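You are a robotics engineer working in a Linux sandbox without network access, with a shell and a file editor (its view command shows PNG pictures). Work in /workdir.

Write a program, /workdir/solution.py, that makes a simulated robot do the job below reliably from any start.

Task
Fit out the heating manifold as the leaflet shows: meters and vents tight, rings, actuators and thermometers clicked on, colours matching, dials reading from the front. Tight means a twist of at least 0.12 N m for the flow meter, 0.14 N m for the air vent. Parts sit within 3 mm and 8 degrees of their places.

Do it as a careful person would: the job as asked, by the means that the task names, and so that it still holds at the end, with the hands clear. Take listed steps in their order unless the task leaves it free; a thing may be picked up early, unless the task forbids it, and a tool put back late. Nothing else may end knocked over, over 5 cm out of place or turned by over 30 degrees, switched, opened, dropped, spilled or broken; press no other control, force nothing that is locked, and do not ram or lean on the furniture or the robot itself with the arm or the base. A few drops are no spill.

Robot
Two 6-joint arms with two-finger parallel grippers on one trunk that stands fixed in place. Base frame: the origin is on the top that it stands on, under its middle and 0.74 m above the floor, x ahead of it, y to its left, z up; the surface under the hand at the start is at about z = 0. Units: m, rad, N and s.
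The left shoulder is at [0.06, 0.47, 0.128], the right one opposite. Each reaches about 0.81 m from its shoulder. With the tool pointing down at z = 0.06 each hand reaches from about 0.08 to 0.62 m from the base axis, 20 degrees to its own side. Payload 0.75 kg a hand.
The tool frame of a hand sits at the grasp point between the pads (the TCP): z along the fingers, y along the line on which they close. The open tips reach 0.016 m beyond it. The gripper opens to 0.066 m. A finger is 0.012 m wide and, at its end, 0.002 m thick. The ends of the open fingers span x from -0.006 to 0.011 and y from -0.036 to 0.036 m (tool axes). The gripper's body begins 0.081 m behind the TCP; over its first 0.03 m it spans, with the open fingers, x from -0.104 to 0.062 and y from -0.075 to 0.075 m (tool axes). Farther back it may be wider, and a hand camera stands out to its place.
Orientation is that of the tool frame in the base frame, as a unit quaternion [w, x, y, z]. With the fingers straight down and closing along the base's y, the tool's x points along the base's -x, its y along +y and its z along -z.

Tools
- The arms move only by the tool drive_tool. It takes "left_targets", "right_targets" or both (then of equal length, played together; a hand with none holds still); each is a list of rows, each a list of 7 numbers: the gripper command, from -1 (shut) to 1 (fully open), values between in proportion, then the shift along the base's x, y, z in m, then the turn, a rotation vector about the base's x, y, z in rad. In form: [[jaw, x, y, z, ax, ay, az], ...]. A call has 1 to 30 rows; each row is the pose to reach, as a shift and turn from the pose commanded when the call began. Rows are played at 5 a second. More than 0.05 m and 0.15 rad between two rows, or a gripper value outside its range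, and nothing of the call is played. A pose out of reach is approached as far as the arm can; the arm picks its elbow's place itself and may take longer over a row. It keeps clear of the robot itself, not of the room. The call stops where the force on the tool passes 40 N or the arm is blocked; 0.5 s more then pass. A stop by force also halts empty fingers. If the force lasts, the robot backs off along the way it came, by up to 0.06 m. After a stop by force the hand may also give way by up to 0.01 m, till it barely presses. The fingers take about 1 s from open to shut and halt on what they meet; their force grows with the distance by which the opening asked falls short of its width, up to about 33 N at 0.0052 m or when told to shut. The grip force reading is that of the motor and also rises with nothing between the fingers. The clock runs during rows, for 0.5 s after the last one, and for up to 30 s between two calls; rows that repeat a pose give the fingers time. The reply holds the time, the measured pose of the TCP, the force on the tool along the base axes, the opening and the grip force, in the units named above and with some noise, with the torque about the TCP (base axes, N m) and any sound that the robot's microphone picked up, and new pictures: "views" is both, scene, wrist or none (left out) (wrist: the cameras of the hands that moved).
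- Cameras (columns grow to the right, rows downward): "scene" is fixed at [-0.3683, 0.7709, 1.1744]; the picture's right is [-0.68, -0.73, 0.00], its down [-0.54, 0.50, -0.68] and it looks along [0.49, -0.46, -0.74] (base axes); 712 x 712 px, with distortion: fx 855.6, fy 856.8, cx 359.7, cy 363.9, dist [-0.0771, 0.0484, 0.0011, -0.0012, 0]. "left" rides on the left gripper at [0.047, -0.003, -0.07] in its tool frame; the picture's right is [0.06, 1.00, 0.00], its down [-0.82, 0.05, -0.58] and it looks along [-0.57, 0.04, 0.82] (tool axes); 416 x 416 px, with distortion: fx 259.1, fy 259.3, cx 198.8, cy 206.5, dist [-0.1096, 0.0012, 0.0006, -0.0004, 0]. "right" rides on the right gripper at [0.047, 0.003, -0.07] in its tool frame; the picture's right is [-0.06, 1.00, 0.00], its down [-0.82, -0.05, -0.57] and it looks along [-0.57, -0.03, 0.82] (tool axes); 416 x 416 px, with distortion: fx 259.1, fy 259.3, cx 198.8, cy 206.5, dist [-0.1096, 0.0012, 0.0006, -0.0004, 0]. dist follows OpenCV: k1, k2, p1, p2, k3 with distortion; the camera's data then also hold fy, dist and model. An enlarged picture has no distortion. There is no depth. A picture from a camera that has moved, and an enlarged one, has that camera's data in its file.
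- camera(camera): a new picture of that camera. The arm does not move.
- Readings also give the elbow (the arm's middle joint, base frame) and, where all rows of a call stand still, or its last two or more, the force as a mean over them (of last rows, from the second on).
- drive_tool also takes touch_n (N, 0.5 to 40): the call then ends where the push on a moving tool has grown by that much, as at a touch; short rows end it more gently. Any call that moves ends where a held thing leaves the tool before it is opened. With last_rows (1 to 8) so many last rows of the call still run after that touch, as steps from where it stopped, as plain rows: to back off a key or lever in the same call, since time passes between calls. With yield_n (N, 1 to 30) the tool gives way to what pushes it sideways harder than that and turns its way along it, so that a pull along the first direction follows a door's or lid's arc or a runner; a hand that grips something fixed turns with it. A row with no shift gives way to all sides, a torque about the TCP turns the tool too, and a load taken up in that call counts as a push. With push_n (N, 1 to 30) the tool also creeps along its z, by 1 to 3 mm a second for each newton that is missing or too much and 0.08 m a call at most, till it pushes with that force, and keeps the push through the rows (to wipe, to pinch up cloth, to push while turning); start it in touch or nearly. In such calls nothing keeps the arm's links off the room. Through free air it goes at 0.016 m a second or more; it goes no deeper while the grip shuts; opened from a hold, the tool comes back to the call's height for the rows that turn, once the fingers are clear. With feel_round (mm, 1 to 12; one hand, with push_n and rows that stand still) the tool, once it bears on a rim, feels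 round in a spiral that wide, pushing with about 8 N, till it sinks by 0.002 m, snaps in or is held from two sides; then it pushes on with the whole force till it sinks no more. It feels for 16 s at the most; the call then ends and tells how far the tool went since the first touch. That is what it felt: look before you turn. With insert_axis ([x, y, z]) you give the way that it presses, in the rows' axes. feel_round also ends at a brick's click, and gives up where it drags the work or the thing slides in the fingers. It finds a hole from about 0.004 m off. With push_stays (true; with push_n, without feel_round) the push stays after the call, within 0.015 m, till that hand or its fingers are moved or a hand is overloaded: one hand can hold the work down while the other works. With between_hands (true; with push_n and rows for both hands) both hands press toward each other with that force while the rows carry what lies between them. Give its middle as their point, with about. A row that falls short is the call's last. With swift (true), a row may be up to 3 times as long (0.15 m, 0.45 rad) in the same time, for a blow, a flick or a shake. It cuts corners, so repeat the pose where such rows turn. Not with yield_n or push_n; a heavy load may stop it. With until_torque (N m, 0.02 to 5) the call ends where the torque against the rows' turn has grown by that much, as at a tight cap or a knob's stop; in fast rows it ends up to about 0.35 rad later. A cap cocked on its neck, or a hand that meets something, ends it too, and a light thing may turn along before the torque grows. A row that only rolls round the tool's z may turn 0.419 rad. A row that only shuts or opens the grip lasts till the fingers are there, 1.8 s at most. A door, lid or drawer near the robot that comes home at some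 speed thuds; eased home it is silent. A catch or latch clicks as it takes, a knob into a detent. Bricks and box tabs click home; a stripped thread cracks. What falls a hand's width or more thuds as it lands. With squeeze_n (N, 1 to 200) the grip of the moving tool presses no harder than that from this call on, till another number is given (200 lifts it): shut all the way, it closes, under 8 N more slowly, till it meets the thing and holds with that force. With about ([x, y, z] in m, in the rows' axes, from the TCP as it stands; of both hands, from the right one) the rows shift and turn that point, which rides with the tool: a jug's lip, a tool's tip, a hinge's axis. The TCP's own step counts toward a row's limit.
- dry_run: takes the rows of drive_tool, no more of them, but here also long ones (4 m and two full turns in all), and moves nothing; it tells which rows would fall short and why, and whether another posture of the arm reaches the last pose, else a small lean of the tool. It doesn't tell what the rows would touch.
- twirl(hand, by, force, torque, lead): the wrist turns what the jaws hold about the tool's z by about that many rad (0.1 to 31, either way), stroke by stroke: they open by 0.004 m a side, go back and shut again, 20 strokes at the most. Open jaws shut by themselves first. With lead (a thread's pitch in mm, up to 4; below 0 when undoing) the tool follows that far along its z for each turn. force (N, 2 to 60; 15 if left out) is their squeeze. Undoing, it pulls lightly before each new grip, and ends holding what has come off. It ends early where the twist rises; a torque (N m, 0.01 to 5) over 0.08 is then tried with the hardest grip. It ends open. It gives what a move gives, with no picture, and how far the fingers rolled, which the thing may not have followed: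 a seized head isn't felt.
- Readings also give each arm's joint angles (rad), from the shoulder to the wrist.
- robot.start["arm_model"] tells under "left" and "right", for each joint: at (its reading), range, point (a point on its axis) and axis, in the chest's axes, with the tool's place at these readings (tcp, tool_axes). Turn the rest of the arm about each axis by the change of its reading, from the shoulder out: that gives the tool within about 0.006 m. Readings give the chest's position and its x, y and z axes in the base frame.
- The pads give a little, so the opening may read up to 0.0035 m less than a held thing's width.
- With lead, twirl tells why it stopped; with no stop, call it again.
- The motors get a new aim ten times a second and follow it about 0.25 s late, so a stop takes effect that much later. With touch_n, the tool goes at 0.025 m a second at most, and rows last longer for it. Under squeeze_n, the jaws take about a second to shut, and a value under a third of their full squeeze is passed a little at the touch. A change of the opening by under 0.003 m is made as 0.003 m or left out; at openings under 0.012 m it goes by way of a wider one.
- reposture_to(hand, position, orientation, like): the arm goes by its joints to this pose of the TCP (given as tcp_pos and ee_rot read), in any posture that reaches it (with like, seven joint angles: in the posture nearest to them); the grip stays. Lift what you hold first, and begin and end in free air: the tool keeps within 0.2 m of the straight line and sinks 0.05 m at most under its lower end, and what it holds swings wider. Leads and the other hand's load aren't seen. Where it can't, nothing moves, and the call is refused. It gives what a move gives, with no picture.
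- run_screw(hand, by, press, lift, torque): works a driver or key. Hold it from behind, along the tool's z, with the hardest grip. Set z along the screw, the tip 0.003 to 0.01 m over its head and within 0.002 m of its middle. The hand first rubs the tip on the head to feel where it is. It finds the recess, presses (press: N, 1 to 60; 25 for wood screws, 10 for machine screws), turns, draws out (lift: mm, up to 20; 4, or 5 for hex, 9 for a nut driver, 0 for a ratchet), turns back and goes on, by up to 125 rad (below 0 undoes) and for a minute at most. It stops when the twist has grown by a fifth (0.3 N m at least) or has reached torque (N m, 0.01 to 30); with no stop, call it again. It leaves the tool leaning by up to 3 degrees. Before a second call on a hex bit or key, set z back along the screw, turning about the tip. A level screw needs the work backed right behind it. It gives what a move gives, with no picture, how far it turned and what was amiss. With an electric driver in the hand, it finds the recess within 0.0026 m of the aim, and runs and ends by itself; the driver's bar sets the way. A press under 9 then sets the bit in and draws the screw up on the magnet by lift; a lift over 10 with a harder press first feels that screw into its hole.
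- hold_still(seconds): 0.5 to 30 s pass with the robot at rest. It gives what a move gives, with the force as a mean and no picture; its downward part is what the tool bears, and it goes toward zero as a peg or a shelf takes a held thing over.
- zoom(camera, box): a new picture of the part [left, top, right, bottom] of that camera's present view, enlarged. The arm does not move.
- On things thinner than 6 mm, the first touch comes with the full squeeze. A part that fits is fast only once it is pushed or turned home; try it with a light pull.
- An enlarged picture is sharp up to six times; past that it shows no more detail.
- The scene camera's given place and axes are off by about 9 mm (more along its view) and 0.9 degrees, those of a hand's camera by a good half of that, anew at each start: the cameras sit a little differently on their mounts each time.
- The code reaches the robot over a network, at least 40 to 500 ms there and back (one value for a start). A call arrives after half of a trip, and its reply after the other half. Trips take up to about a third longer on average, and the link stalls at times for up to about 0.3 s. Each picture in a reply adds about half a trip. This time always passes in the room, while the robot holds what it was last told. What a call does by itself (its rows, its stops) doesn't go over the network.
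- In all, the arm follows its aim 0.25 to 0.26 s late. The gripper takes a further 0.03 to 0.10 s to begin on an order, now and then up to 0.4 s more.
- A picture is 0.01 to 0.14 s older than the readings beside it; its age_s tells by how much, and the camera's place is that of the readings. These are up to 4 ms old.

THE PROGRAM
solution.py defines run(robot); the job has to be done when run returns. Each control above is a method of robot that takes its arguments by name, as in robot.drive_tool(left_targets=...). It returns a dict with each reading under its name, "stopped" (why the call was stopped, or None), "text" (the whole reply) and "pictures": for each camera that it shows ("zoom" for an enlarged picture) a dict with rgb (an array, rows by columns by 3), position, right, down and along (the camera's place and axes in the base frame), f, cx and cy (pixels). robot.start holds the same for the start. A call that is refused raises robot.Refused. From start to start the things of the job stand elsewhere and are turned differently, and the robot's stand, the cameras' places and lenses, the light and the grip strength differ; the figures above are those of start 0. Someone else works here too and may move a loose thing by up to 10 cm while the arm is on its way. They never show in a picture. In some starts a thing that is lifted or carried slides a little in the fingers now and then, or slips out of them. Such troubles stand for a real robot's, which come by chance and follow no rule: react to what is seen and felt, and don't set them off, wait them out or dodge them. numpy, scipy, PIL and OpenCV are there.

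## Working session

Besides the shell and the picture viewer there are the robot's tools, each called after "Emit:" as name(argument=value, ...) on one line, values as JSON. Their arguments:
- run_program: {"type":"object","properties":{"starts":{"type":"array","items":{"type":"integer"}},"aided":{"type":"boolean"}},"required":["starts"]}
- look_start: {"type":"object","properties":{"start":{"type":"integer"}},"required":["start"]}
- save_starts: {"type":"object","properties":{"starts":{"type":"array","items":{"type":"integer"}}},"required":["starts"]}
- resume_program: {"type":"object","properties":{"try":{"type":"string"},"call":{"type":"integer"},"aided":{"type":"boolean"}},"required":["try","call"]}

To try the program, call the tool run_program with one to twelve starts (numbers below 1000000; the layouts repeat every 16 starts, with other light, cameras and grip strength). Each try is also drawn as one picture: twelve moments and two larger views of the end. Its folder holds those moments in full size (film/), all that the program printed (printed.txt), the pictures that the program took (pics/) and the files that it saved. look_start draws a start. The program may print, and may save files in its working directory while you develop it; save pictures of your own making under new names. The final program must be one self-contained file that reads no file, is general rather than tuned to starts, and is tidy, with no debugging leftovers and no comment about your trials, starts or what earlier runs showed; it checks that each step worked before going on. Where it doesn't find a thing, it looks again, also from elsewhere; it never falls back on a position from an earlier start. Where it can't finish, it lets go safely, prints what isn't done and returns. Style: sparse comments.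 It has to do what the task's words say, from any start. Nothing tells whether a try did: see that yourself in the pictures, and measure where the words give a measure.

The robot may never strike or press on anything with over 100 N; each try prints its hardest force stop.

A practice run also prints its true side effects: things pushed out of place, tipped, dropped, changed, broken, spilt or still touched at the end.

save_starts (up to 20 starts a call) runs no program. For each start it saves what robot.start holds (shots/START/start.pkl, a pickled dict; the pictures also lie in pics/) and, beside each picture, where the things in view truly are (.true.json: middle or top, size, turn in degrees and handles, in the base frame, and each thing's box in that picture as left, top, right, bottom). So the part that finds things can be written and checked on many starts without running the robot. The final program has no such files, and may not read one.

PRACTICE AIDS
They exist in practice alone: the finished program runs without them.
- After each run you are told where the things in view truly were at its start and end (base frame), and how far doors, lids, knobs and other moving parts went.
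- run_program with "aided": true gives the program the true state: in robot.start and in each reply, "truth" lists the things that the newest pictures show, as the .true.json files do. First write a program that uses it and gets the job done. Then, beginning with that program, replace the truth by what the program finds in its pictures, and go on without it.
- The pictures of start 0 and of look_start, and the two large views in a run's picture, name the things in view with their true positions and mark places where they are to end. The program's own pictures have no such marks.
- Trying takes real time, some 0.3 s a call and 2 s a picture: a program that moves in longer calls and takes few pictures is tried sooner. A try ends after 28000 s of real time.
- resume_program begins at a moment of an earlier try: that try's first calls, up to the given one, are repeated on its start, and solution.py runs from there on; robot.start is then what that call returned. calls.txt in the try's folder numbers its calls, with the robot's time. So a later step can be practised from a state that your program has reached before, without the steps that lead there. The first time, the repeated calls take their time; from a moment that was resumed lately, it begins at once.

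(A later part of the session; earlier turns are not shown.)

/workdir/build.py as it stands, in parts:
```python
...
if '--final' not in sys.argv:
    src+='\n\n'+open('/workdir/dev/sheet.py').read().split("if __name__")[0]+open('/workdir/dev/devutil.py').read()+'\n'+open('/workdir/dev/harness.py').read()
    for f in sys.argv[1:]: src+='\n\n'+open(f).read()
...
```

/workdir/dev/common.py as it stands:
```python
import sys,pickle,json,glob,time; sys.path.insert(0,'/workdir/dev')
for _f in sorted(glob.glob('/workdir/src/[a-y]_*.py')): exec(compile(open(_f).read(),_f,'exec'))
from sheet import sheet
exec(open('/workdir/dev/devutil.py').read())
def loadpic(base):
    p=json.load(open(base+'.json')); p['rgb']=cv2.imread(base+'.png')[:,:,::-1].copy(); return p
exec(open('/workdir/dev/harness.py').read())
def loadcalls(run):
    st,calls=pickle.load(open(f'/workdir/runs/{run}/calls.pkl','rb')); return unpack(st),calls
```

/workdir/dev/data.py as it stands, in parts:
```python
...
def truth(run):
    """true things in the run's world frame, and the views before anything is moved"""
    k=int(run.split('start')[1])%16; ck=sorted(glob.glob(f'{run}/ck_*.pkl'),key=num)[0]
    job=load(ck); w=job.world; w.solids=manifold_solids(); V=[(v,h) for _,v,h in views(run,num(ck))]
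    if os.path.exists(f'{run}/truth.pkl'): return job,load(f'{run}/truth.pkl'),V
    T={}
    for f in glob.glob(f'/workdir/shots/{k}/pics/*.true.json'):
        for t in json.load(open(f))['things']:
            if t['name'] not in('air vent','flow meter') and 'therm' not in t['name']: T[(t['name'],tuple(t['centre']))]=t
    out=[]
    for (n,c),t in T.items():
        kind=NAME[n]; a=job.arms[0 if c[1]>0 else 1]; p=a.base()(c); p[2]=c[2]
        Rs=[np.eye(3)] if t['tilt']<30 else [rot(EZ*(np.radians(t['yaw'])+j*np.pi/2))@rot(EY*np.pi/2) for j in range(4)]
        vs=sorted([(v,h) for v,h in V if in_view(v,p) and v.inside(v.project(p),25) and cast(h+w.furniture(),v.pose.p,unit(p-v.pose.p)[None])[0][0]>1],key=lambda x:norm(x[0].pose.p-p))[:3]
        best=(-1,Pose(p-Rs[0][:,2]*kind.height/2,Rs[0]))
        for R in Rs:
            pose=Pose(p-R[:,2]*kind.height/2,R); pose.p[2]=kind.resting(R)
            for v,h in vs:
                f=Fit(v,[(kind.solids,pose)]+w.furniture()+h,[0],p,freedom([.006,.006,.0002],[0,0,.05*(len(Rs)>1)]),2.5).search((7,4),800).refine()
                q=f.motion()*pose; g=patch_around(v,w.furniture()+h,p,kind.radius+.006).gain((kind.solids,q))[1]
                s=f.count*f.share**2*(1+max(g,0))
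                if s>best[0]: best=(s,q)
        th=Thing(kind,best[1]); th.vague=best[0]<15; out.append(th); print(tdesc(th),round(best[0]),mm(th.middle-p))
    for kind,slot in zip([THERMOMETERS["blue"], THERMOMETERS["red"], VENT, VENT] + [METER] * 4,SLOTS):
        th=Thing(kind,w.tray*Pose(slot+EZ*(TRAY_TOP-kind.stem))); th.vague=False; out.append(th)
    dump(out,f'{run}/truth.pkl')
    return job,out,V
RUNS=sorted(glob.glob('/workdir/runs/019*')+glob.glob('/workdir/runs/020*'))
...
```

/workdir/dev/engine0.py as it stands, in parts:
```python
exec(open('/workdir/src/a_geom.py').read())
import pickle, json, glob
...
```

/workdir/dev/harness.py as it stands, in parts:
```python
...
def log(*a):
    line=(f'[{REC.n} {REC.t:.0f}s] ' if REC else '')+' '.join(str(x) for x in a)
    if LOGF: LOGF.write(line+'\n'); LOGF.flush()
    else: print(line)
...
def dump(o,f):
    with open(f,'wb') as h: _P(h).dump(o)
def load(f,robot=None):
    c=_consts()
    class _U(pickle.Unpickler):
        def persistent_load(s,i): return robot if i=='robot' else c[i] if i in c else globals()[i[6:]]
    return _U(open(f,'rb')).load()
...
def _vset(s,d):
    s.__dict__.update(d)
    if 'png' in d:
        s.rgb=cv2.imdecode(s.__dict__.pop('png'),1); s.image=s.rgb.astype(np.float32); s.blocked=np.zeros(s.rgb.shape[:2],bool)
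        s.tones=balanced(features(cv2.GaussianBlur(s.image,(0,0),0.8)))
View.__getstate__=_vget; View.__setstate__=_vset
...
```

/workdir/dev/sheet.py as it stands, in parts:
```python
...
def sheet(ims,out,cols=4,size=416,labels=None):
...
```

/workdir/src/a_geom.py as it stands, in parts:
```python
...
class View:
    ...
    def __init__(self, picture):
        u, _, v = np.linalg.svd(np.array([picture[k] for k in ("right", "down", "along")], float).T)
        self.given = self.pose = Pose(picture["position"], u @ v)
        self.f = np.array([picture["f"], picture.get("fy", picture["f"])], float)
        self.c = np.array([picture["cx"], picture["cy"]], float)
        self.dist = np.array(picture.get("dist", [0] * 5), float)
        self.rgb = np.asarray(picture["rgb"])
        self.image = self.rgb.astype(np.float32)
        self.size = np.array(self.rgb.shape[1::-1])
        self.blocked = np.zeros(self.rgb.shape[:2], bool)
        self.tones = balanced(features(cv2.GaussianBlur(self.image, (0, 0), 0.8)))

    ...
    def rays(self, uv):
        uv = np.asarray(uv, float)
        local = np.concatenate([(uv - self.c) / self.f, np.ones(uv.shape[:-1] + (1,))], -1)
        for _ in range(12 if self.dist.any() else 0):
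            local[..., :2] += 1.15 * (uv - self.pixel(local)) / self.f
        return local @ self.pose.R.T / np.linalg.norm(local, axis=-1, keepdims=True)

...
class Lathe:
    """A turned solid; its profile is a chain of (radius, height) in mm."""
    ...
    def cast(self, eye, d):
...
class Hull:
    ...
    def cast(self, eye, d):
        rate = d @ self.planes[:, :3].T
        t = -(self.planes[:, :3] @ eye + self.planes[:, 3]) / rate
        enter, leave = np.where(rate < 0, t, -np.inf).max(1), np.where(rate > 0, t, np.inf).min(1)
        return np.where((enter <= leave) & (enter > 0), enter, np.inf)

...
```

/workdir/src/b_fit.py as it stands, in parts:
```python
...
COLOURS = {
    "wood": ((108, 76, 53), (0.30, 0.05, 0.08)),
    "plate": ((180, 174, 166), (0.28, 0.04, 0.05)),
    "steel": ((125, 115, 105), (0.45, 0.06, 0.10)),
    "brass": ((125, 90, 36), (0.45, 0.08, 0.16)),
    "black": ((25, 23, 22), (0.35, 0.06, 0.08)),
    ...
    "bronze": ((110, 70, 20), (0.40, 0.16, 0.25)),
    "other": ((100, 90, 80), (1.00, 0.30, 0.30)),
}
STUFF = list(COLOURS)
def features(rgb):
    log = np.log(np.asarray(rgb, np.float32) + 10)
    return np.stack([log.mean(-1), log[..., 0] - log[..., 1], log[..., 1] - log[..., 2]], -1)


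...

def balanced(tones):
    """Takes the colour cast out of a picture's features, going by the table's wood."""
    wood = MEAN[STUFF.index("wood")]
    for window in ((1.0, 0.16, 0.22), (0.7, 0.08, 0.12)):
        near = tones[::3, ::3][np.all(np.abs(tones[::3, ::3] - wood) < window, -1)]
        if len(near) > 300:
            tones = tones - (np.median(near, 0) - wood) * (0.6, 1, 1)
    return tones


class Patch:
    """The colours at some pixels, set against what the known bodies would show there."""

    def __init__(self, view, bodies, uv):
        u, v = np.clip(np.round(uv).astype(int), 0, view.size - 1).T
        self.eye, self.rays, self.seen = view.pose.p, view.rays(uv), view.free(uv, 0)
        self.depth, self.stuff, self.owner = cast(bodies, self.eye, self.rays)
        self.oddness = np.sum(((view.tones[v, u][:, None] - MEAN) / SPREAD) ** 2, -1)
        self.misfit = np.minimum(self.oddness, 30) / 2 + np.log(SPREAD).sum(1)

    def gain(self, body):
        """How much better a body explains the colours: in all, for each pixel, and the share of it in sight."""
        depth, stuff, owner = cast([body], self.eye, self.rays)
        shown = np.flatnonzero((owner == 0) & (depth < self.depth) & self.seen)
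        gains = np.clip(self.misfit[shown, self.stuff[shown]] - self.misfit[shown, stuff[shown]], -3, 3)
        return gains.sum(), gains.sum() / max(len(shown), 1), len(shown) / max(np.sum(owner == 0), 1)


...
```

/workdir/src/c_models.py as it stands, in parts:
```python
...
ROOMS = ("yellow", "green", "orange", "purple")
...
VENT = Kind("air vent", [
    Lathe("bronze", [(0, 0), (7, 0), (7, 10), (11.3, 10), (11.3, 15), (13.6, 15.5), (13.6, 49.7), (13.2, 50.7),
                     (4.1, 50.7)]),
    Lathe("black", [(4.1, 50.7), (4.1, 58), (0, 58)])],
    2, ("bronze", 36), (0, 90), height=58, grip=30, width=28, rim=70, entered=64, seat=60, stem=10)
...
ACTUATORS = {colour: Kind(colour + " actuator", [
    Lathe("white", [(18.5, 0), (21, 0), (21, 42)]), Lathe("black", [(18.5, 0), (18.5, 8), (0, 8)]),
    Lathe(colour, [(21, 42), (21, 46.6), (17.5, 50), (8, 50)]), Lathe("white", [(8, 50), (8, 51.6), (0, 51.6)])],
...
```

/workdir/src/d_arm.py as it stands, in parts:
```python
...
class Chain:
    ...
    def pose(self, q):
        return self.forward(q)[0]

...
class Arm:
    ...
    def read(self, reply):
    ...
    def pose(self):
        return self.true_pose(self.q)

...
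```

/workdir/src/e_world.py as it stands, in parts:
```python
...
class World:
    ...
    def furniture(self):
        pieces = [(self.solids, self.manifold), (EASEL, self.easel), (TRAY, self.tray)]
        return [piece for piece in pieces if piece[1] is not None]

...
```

```bash
cd /workdir; python - <<'E'
import re
s=open('src/c_models.py').read()
s=s.replace('''    Lathe("bronze", [(0, 0), (7, 0), (7, 10), (11.3, 10), (11.3, 15), (13.6, 15.5), (13.6, 49.7), (13.2, 50.7),
                     (4.1, 50.7)]),
    Lathe("black", [(4.1, 50.7), (4.1, 58), (0, 58)])],''','''    Lathe("bronze", [(0, 0), (7, 0), (7, 10), (11.3, 10), (11.3, 15), (13.6, 15.5), (13.6, 49.7)]),
    Lathe("gold", [(13.6, 49.7), (13.2, 50.7), (4.1, 50.7)]), Lathe("black", [(4.1, 50.7), (4.1, 58), (0, 58)])],''')
s=s.replace('Lathe("black", [(18.5, 0), (18.5, 8), (0, 8)])','Lathe("grey", [(18.5, 0), (18.5, 8), (0, 8)])')
open('src/c_models.py','w').write(s)
s=open('src/b_fit.py').read()
s=s.replace('''    "other":''','''    "gold": ((170, 130, 60), (0.40, 0.08, 0.16)),
    "other":''')
open('src/b_fit.py','w').write(s)
E
cat > dev/u3.py <<'E'
exec(open('/workdir/dev/data.py').read())
S={}; rng=np.random.default_rng(0)
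for run in RUNS:
    job,T,V=truth(run); w=job.world
    for v,hand in V:
        B=w.furniture()+[t.body for t in T]+hand+w.robot; names=['manifold','easel','tray']+[t.kind.name.split()[-1]+'?'*t.vague for t in T]+['finger']*2+['robot']*3+['table']
        g=np.stack(np.meshgrid(np.arange(416),np.arange(416)),-1); rays=v.rays(g.reshape(-1,2))
        d,st,ow=cast(B,v.pose.p,rays); d=np.where(ow<0,-v.pose.p[2]/np.minimum(rays[:,2],-1e-3),d); P=v.pose.p+rays*np.minimum(d,2)[:,None]
        key=((ow+1)*100+st).reshape(416,416); ok=(ndimage.minimum_filter(key,3)==ndimage.maximum_filter(key,3)).ravel()&(d<.42)&((ow>=0)|(P[:,0]>0.03)&(P[:,0]<.6))
        key=key.ravel()
        for k in np.unique(key[ok]):
            i=np.flatnonzero(ok&(key==k)); o=k//100-1
            if len(i)>3: S.setdefault((STUFF[k%100],names[o]),[]).append(np.c_[v.tones.reshape(-1,3)[rng.choice(i,30)],np.full(30,RUNS.index(run))])
S={k:np.concatenate(x) for k,x in S.items()}
pickle.dump(S,open('/workdir/dev/tones.pkl','wb'))
E
time python dev/u3.py; cat > dev/u4.py <<'E'
exec(open('/workdir/dev/common.py').read())
S=pickle.load(open('/workdir/dev/tones.pkl','rb'))
def torgb(c):
    c=np.asarray(c); L=c[...,0]+(2*c[...,1]+c[...,2])/3; return np.exp(np.stack([L,L-c[...,1],L-c[...,1]-c[...,2]],-1))-10
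if __name__=='__main__' and sys.argv[0].endswith('u4.py'):
  ims=[];lab=[]
  for (s,n),x in sorted(S.items()):
    if '?' in n or n in('robot',): continue
    im=np.full((260,260,3),255,np.uint8); im[130]=200; im[:,0]=0
    for r in x[np.random.permutation(len(x))[:2500]]:
        c=np.clip(torgb(r[:3]),0,255)*.85; u=int((r[0]-2.3)/3.4*260)
        im[int(np.clip(85-r[1]*50,0,129)),np.clip(u,0,259)]=c; im[int(np.clip(215-r[2]*50,131,259)),np.clip(u,0,259)]=c
    im[85,::4]=0; im[215,::4]=0; im[:18]=60
    ims.append(im); lab.append(f'{s} {n} {len(x)}')
  sheet(ims,'/workdir/v/a.png',7,260,lab)
E
python dev/u4.py
```

```text
Traceback (most recent call last):
  File "/workdir/dev/u3.py", line 6, in <module>
    B=w.furniture()+[t.body for t in T]+hand+w.robot; names=['manifold','easel','tray']+[t.kind.name.split()[-1]+'?'*t.vague for t in T]+['finger']*2+['robot']*3+['table']
                                                                                                                 ~~~^~~~~~~~
TypeError: can't multiply sequence by non-int of type 'numpy.bool'

real	0m0.946s
user	0m1.002s
sys	0m0.127s
Traceback (most recent call last):
  File "/workdir/dev/u4.py", line 2, in <module>
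    S=pickle.load(open('/workdir/dev/tones.pkl','rb'))
                  ~~~~^^^^^^^^^^^^^^^^^^^^^^^^^^^^^^^
FileNotFoundError: [Errno 2] No such file or directory: '/workdir/dev/tones.pkl'
```

View /workdir/v/a.png

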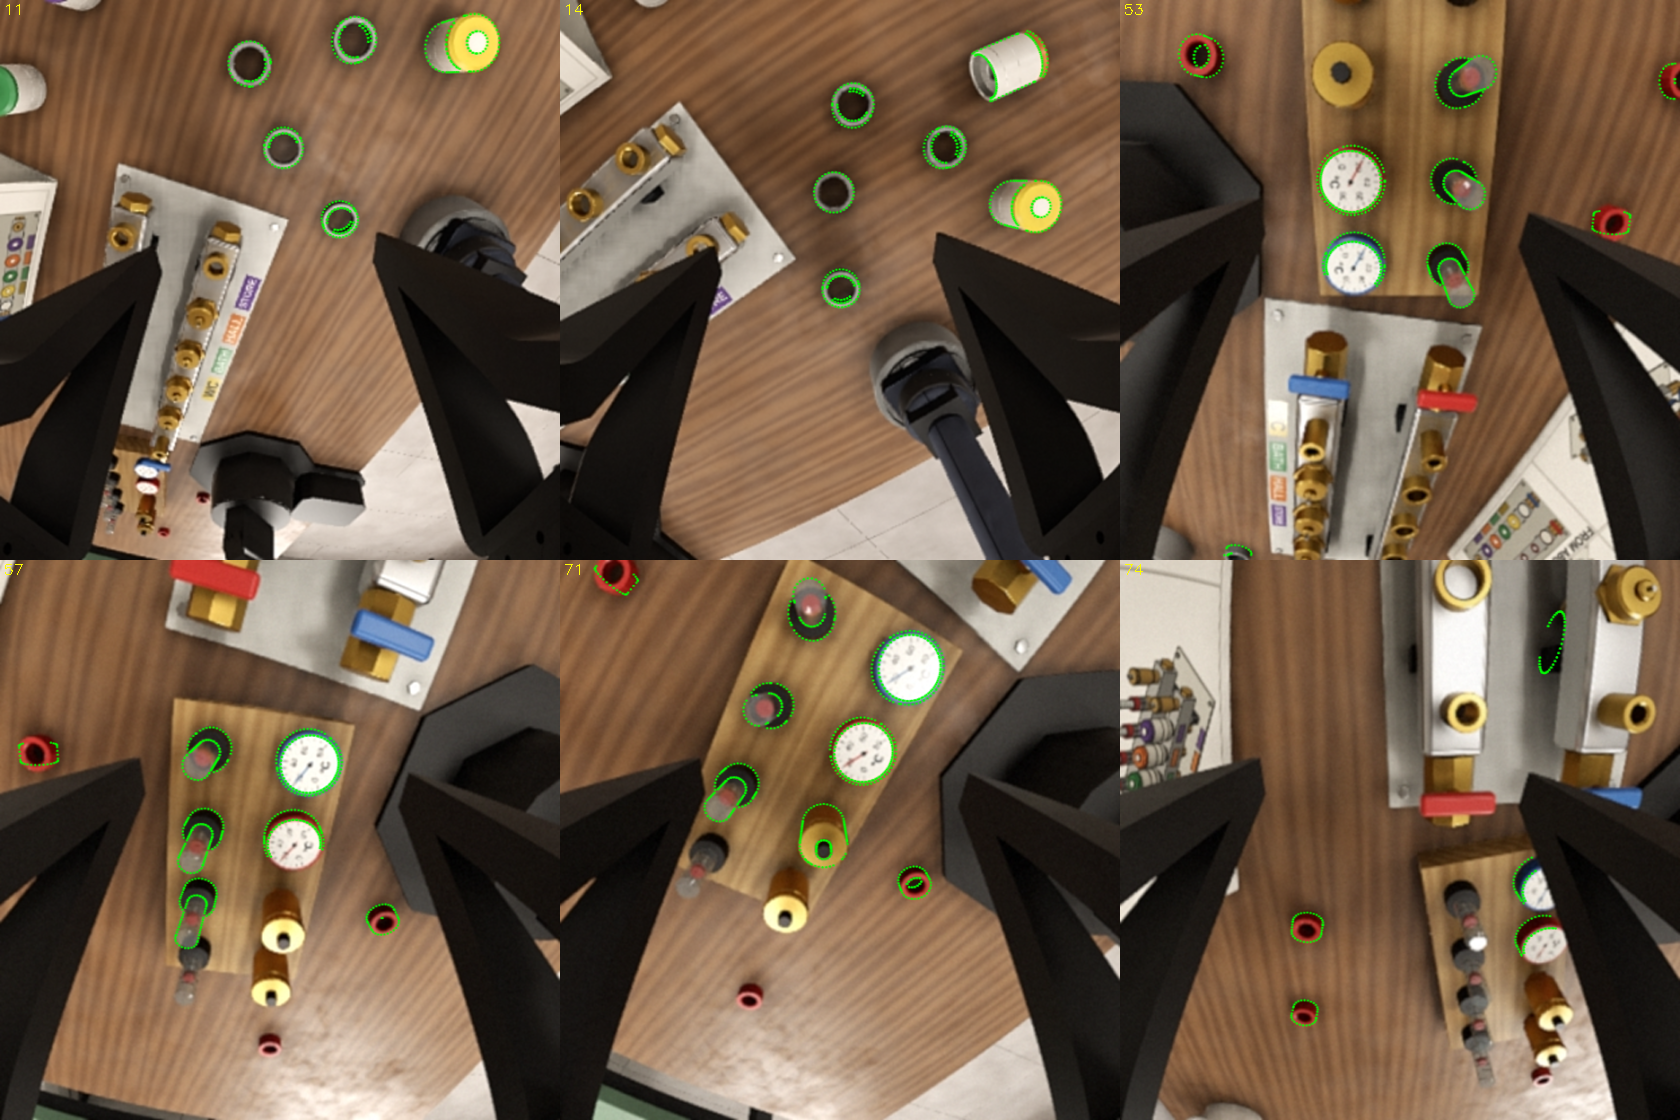

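```bash
cd /workdir; sed -i "s/'?'\*t.vague/'?'*int(t.vague)/" dev/u3.py; time python dev/u3.py && python dev/u4.py
```

```text
real	1m28.557s
user	2m49.602s
sys	0m0.749s
```

View /workdir/v/a.png

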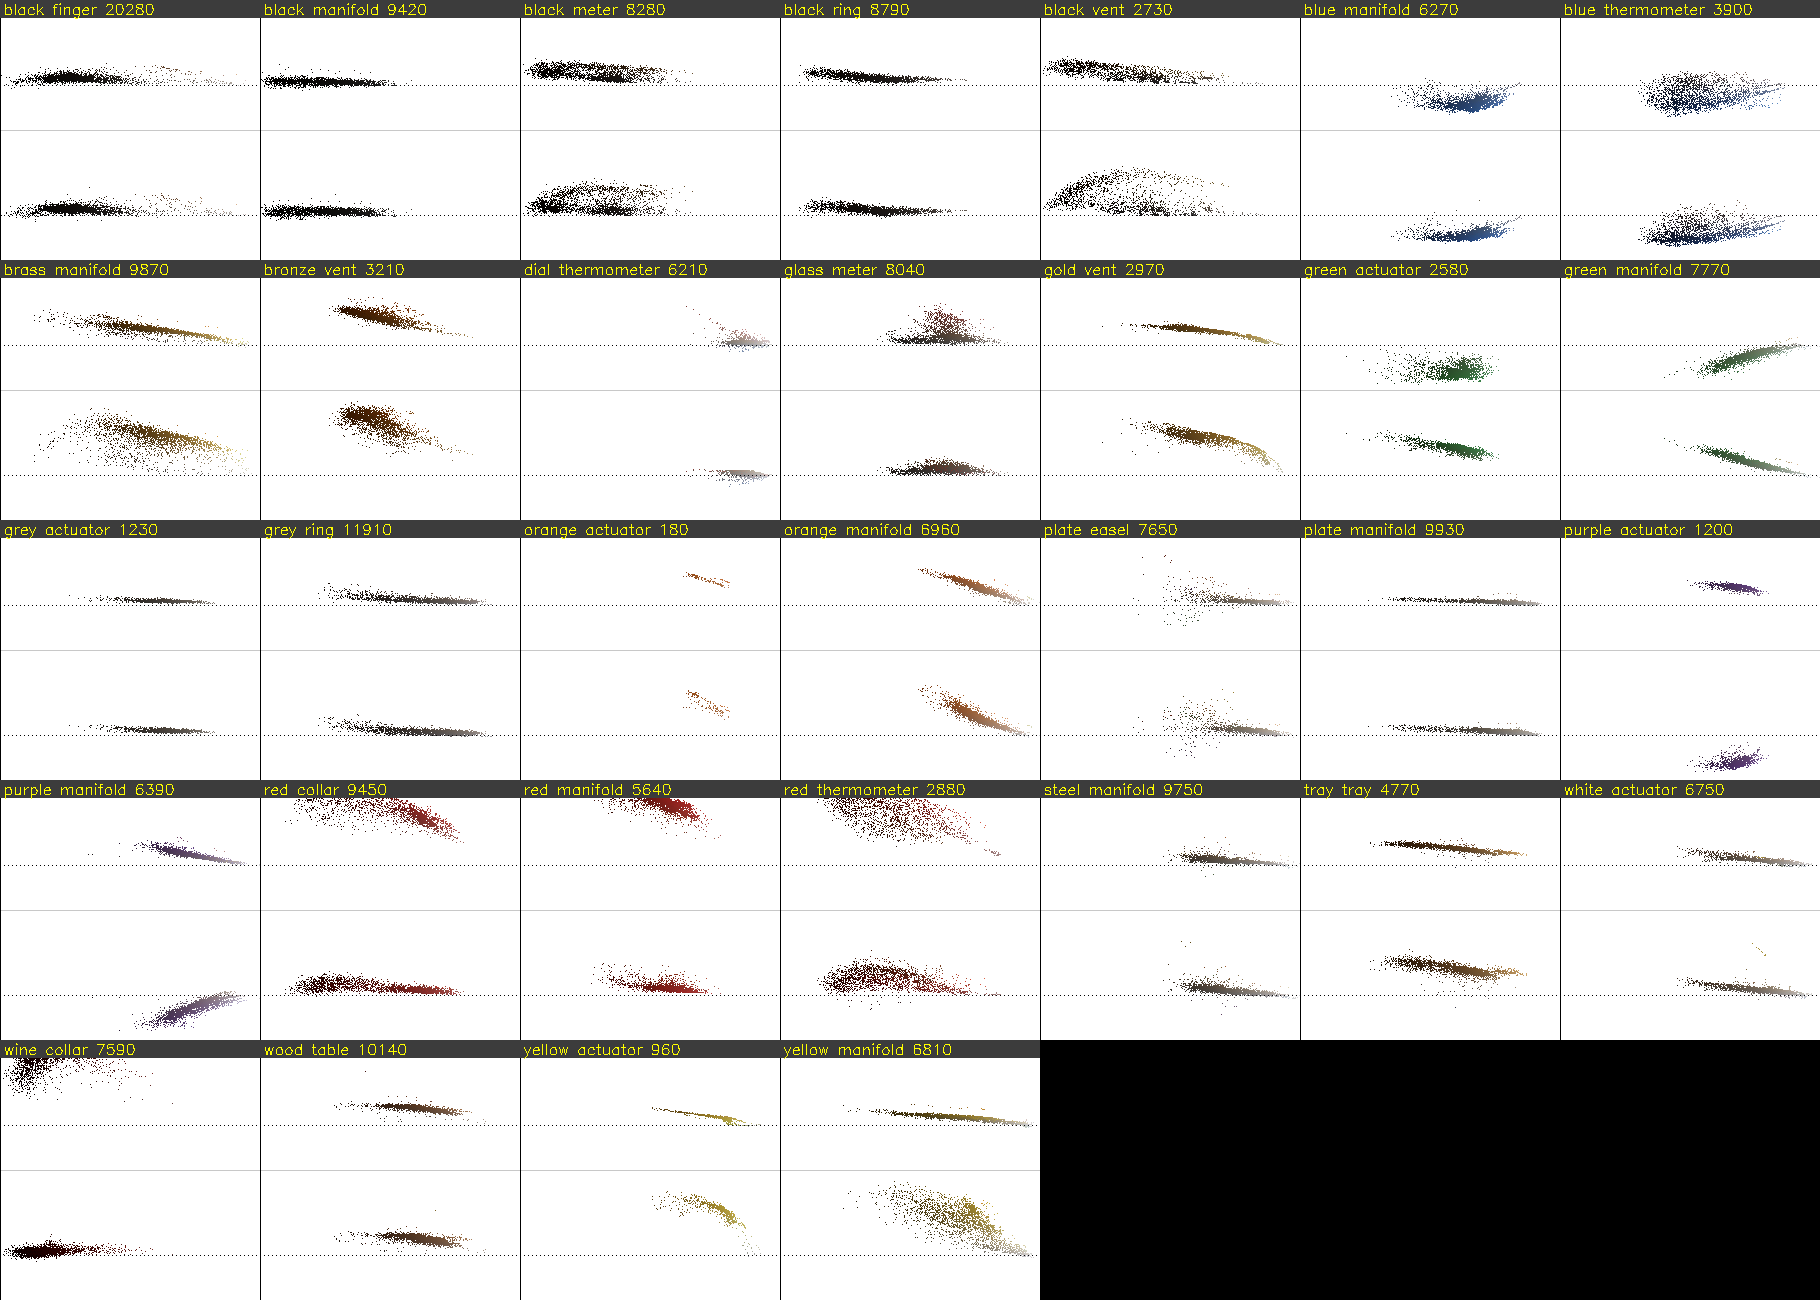

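```bash
cd /workdir; sed -i 's/Lathe("gold", \[/Lathe("brass", [/' src/c_models.py; python - <<'E'
s=open('/workdir/src/b_fit.py').read()
s=s.replace('''    "gold": ((170, 130, 60), (0.40, 0.08, 0.16)),\n''','')
old=s[s.index('def balanced(tones)'):s.index('class Patch')]
new='''def balanced(image):
    """The features of a picture without its colour cast, going by the table's wood."""
    image, wood = cv2.GaussianBlur(image, (0, 0), 0.7), np.array(COLOURS["wood"][:2]).mean(0)
    some, gain = image[::4, ::4].reshape(-1, 3), np.ones(3)
    for window in ((1.0, 0.16, 0.22), (0.7, 0.08, 0.12)):
        near = some[np.all(np.abs(features(some * gain) - features(wood)) < window, -1)]
        if len(near) > 200:
            shift = np.median(np.log(wood / near), 0)
            gain = np.exp(shift - 0.4 * shift.mean())
    return features(image * gain)


'''
s=s.replace(old,new.replace('np.array(COLOURS["wood"][:2]).mean(0)','np.array([108., 76, 53])'))
open('/workdir/src/b_fit.py','w').write(s)
s=open('/workdir/src/a_geom.py').read()
s=s.replace('balanced(features(cv2.GaussianBlur(self.image, (0, 0), 0.8)))','balanced(self.image)')
open('/workdir/src/a_geom.py','w').write(s)
s=open('/workdir/dev/harness.py').read()
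s=s.replace('balanced(features(cv2.GaussianBlur(s.image,(0,0),0.8)))','balanced(s.image)')
open('/workdir/dev/harness.py','w').write(s)
E
export OMP_NUM_THREADS=1 OPENBLAS_NUM_THREADS=1; time python dev/u3.py; cat > dev/u5.py <<'E'
exec(open('/workdir/dev/u4.py').read())
for s in STUFF:
    parts=[x[np.random.default_rng(0).choice(len(x),2000),:3] for (a,n),x in S.items() if a==s and '?' not in n and n not in('robot','easel')]
    if not parts: continue
    x=np.concatenate(parts); lo,hi=np.percentile(x[:,0],[6,94]); A=np.c_[np.ones(len(x)),x[:,0]]; C=[];sd=[]
    for k in (1,2):
        w=np.ones(len(x))
        for _ in range(10):
            c=np.linalg.lstsq(A*w[:,None],x[:,k]*w,rcond=None)[0]; r=x[:,k]-A@c; w=1/np.sqrt(1+(r/(3*np.median(abs(r))))**2)
        a,b=np.percentile(r,[7,93]); c[0]+=(a+b)/4; C.append(c); sd.append((b-a)/2.95)
    ends=[np.clip(torgb([L,C[0]@(1,L),C[1]@(1,L)]),0,300).round().astype(int).tolist() for L in (lo,hi)]
    print(f'    "{s}": ({tuple(ends[0])}, {tuple(ends[1])}, {np.hypot(sd[0],.025):.2f}, {np.hypot(sd[1],.03):.2f}),')
E
python dev/u5.py
```

```text
    "wood": ((72, 46, 29), (146, 108, 80), 0.04, 0.06),
    "plate": ((67, 61, 53), (193, 184, 174), 0.03, 0.05),
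    "steel": ((81, 70, 58), (205, 199, 194), 0.04, 0.06),
    "brass": ((67, 41, 11), (222, 193, 118), 0.05, 0.14),
    "black": ((8, 5, 2), (56, 49, 40), 0.11, 0.15),
    "red": ((52, 6, 2), (186, 67, 58), 0.22, 0.13),
    "blue": ((21, 29, 49), (92, 125, 174), 0.17, 0.12),
    "yellow": ((97, 74, 20), (246, 229, 137), 0.05, 0.24),
    "green": ((34, 72, 32), (162, 183, 159), 0.12, 0.07),
    "orange": ((169, 89, 38), (212, 167, 136), 0.05, 0.09),
    "purple": ((76, 47, 96), (182, 163, 183), 0.06, 0.12),
    "white": ((82, 68, 54), (211, 202, 195), 0.04, 0.05),
    "grey": ((42, 36, 31), (145, 136, 128), 0.04, 0.05),
    "tray": ((57, 35, 14), (179, 137, 88), 0.04, 0.07),
    "glass": ((56, 43, 38), (148, 115, 100), 0.16, 0.07),
    "dial": ((167, 157, 149), (240, 229, 227), 0.05, 0.05),
    "wine": ((22, 0, 0), (85, 13, 11), 0.23, 0.05),
    "bronze": ((70, 31, 3), (121, 74, 27), 0.08, 0.16),
real	1m30.889s
user	1m29.646s
sys	0m0.708s
```

```bash
cd /workdir; export OMP_NUM_THREADS=1 OPENBLAS_NUM_THREADS=1; python - <<'E'
s=open('dev/u5.py').read()
s=s.replace("for s in STUFF:","for c in ROOMS:\n    x=S[c,'manifold']; sat=np.hypot(x[:,1],x[:,2]); S[c,'manifold']=x[sat>np.percentile(sat,55)]\nfor s in STUFF:")
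open('dev/u5.py','w').write(s)
E
python dev/u5.py | egrep 'yellow|green|orange|purple'
```

```text
    "yellow": ((83, 63, 15), (225, 196, 81), 0.04, 0.13),
    "green": ((35, 70, 32), (94, 136, 93), 0.12, 0.07),
    "orange": ((162, 86, 38), (201, 134, 85), 0.04, 0.10),
    "purple": ((72, 46, 88), (129, 99, 148), 0.06, 0.11),
```

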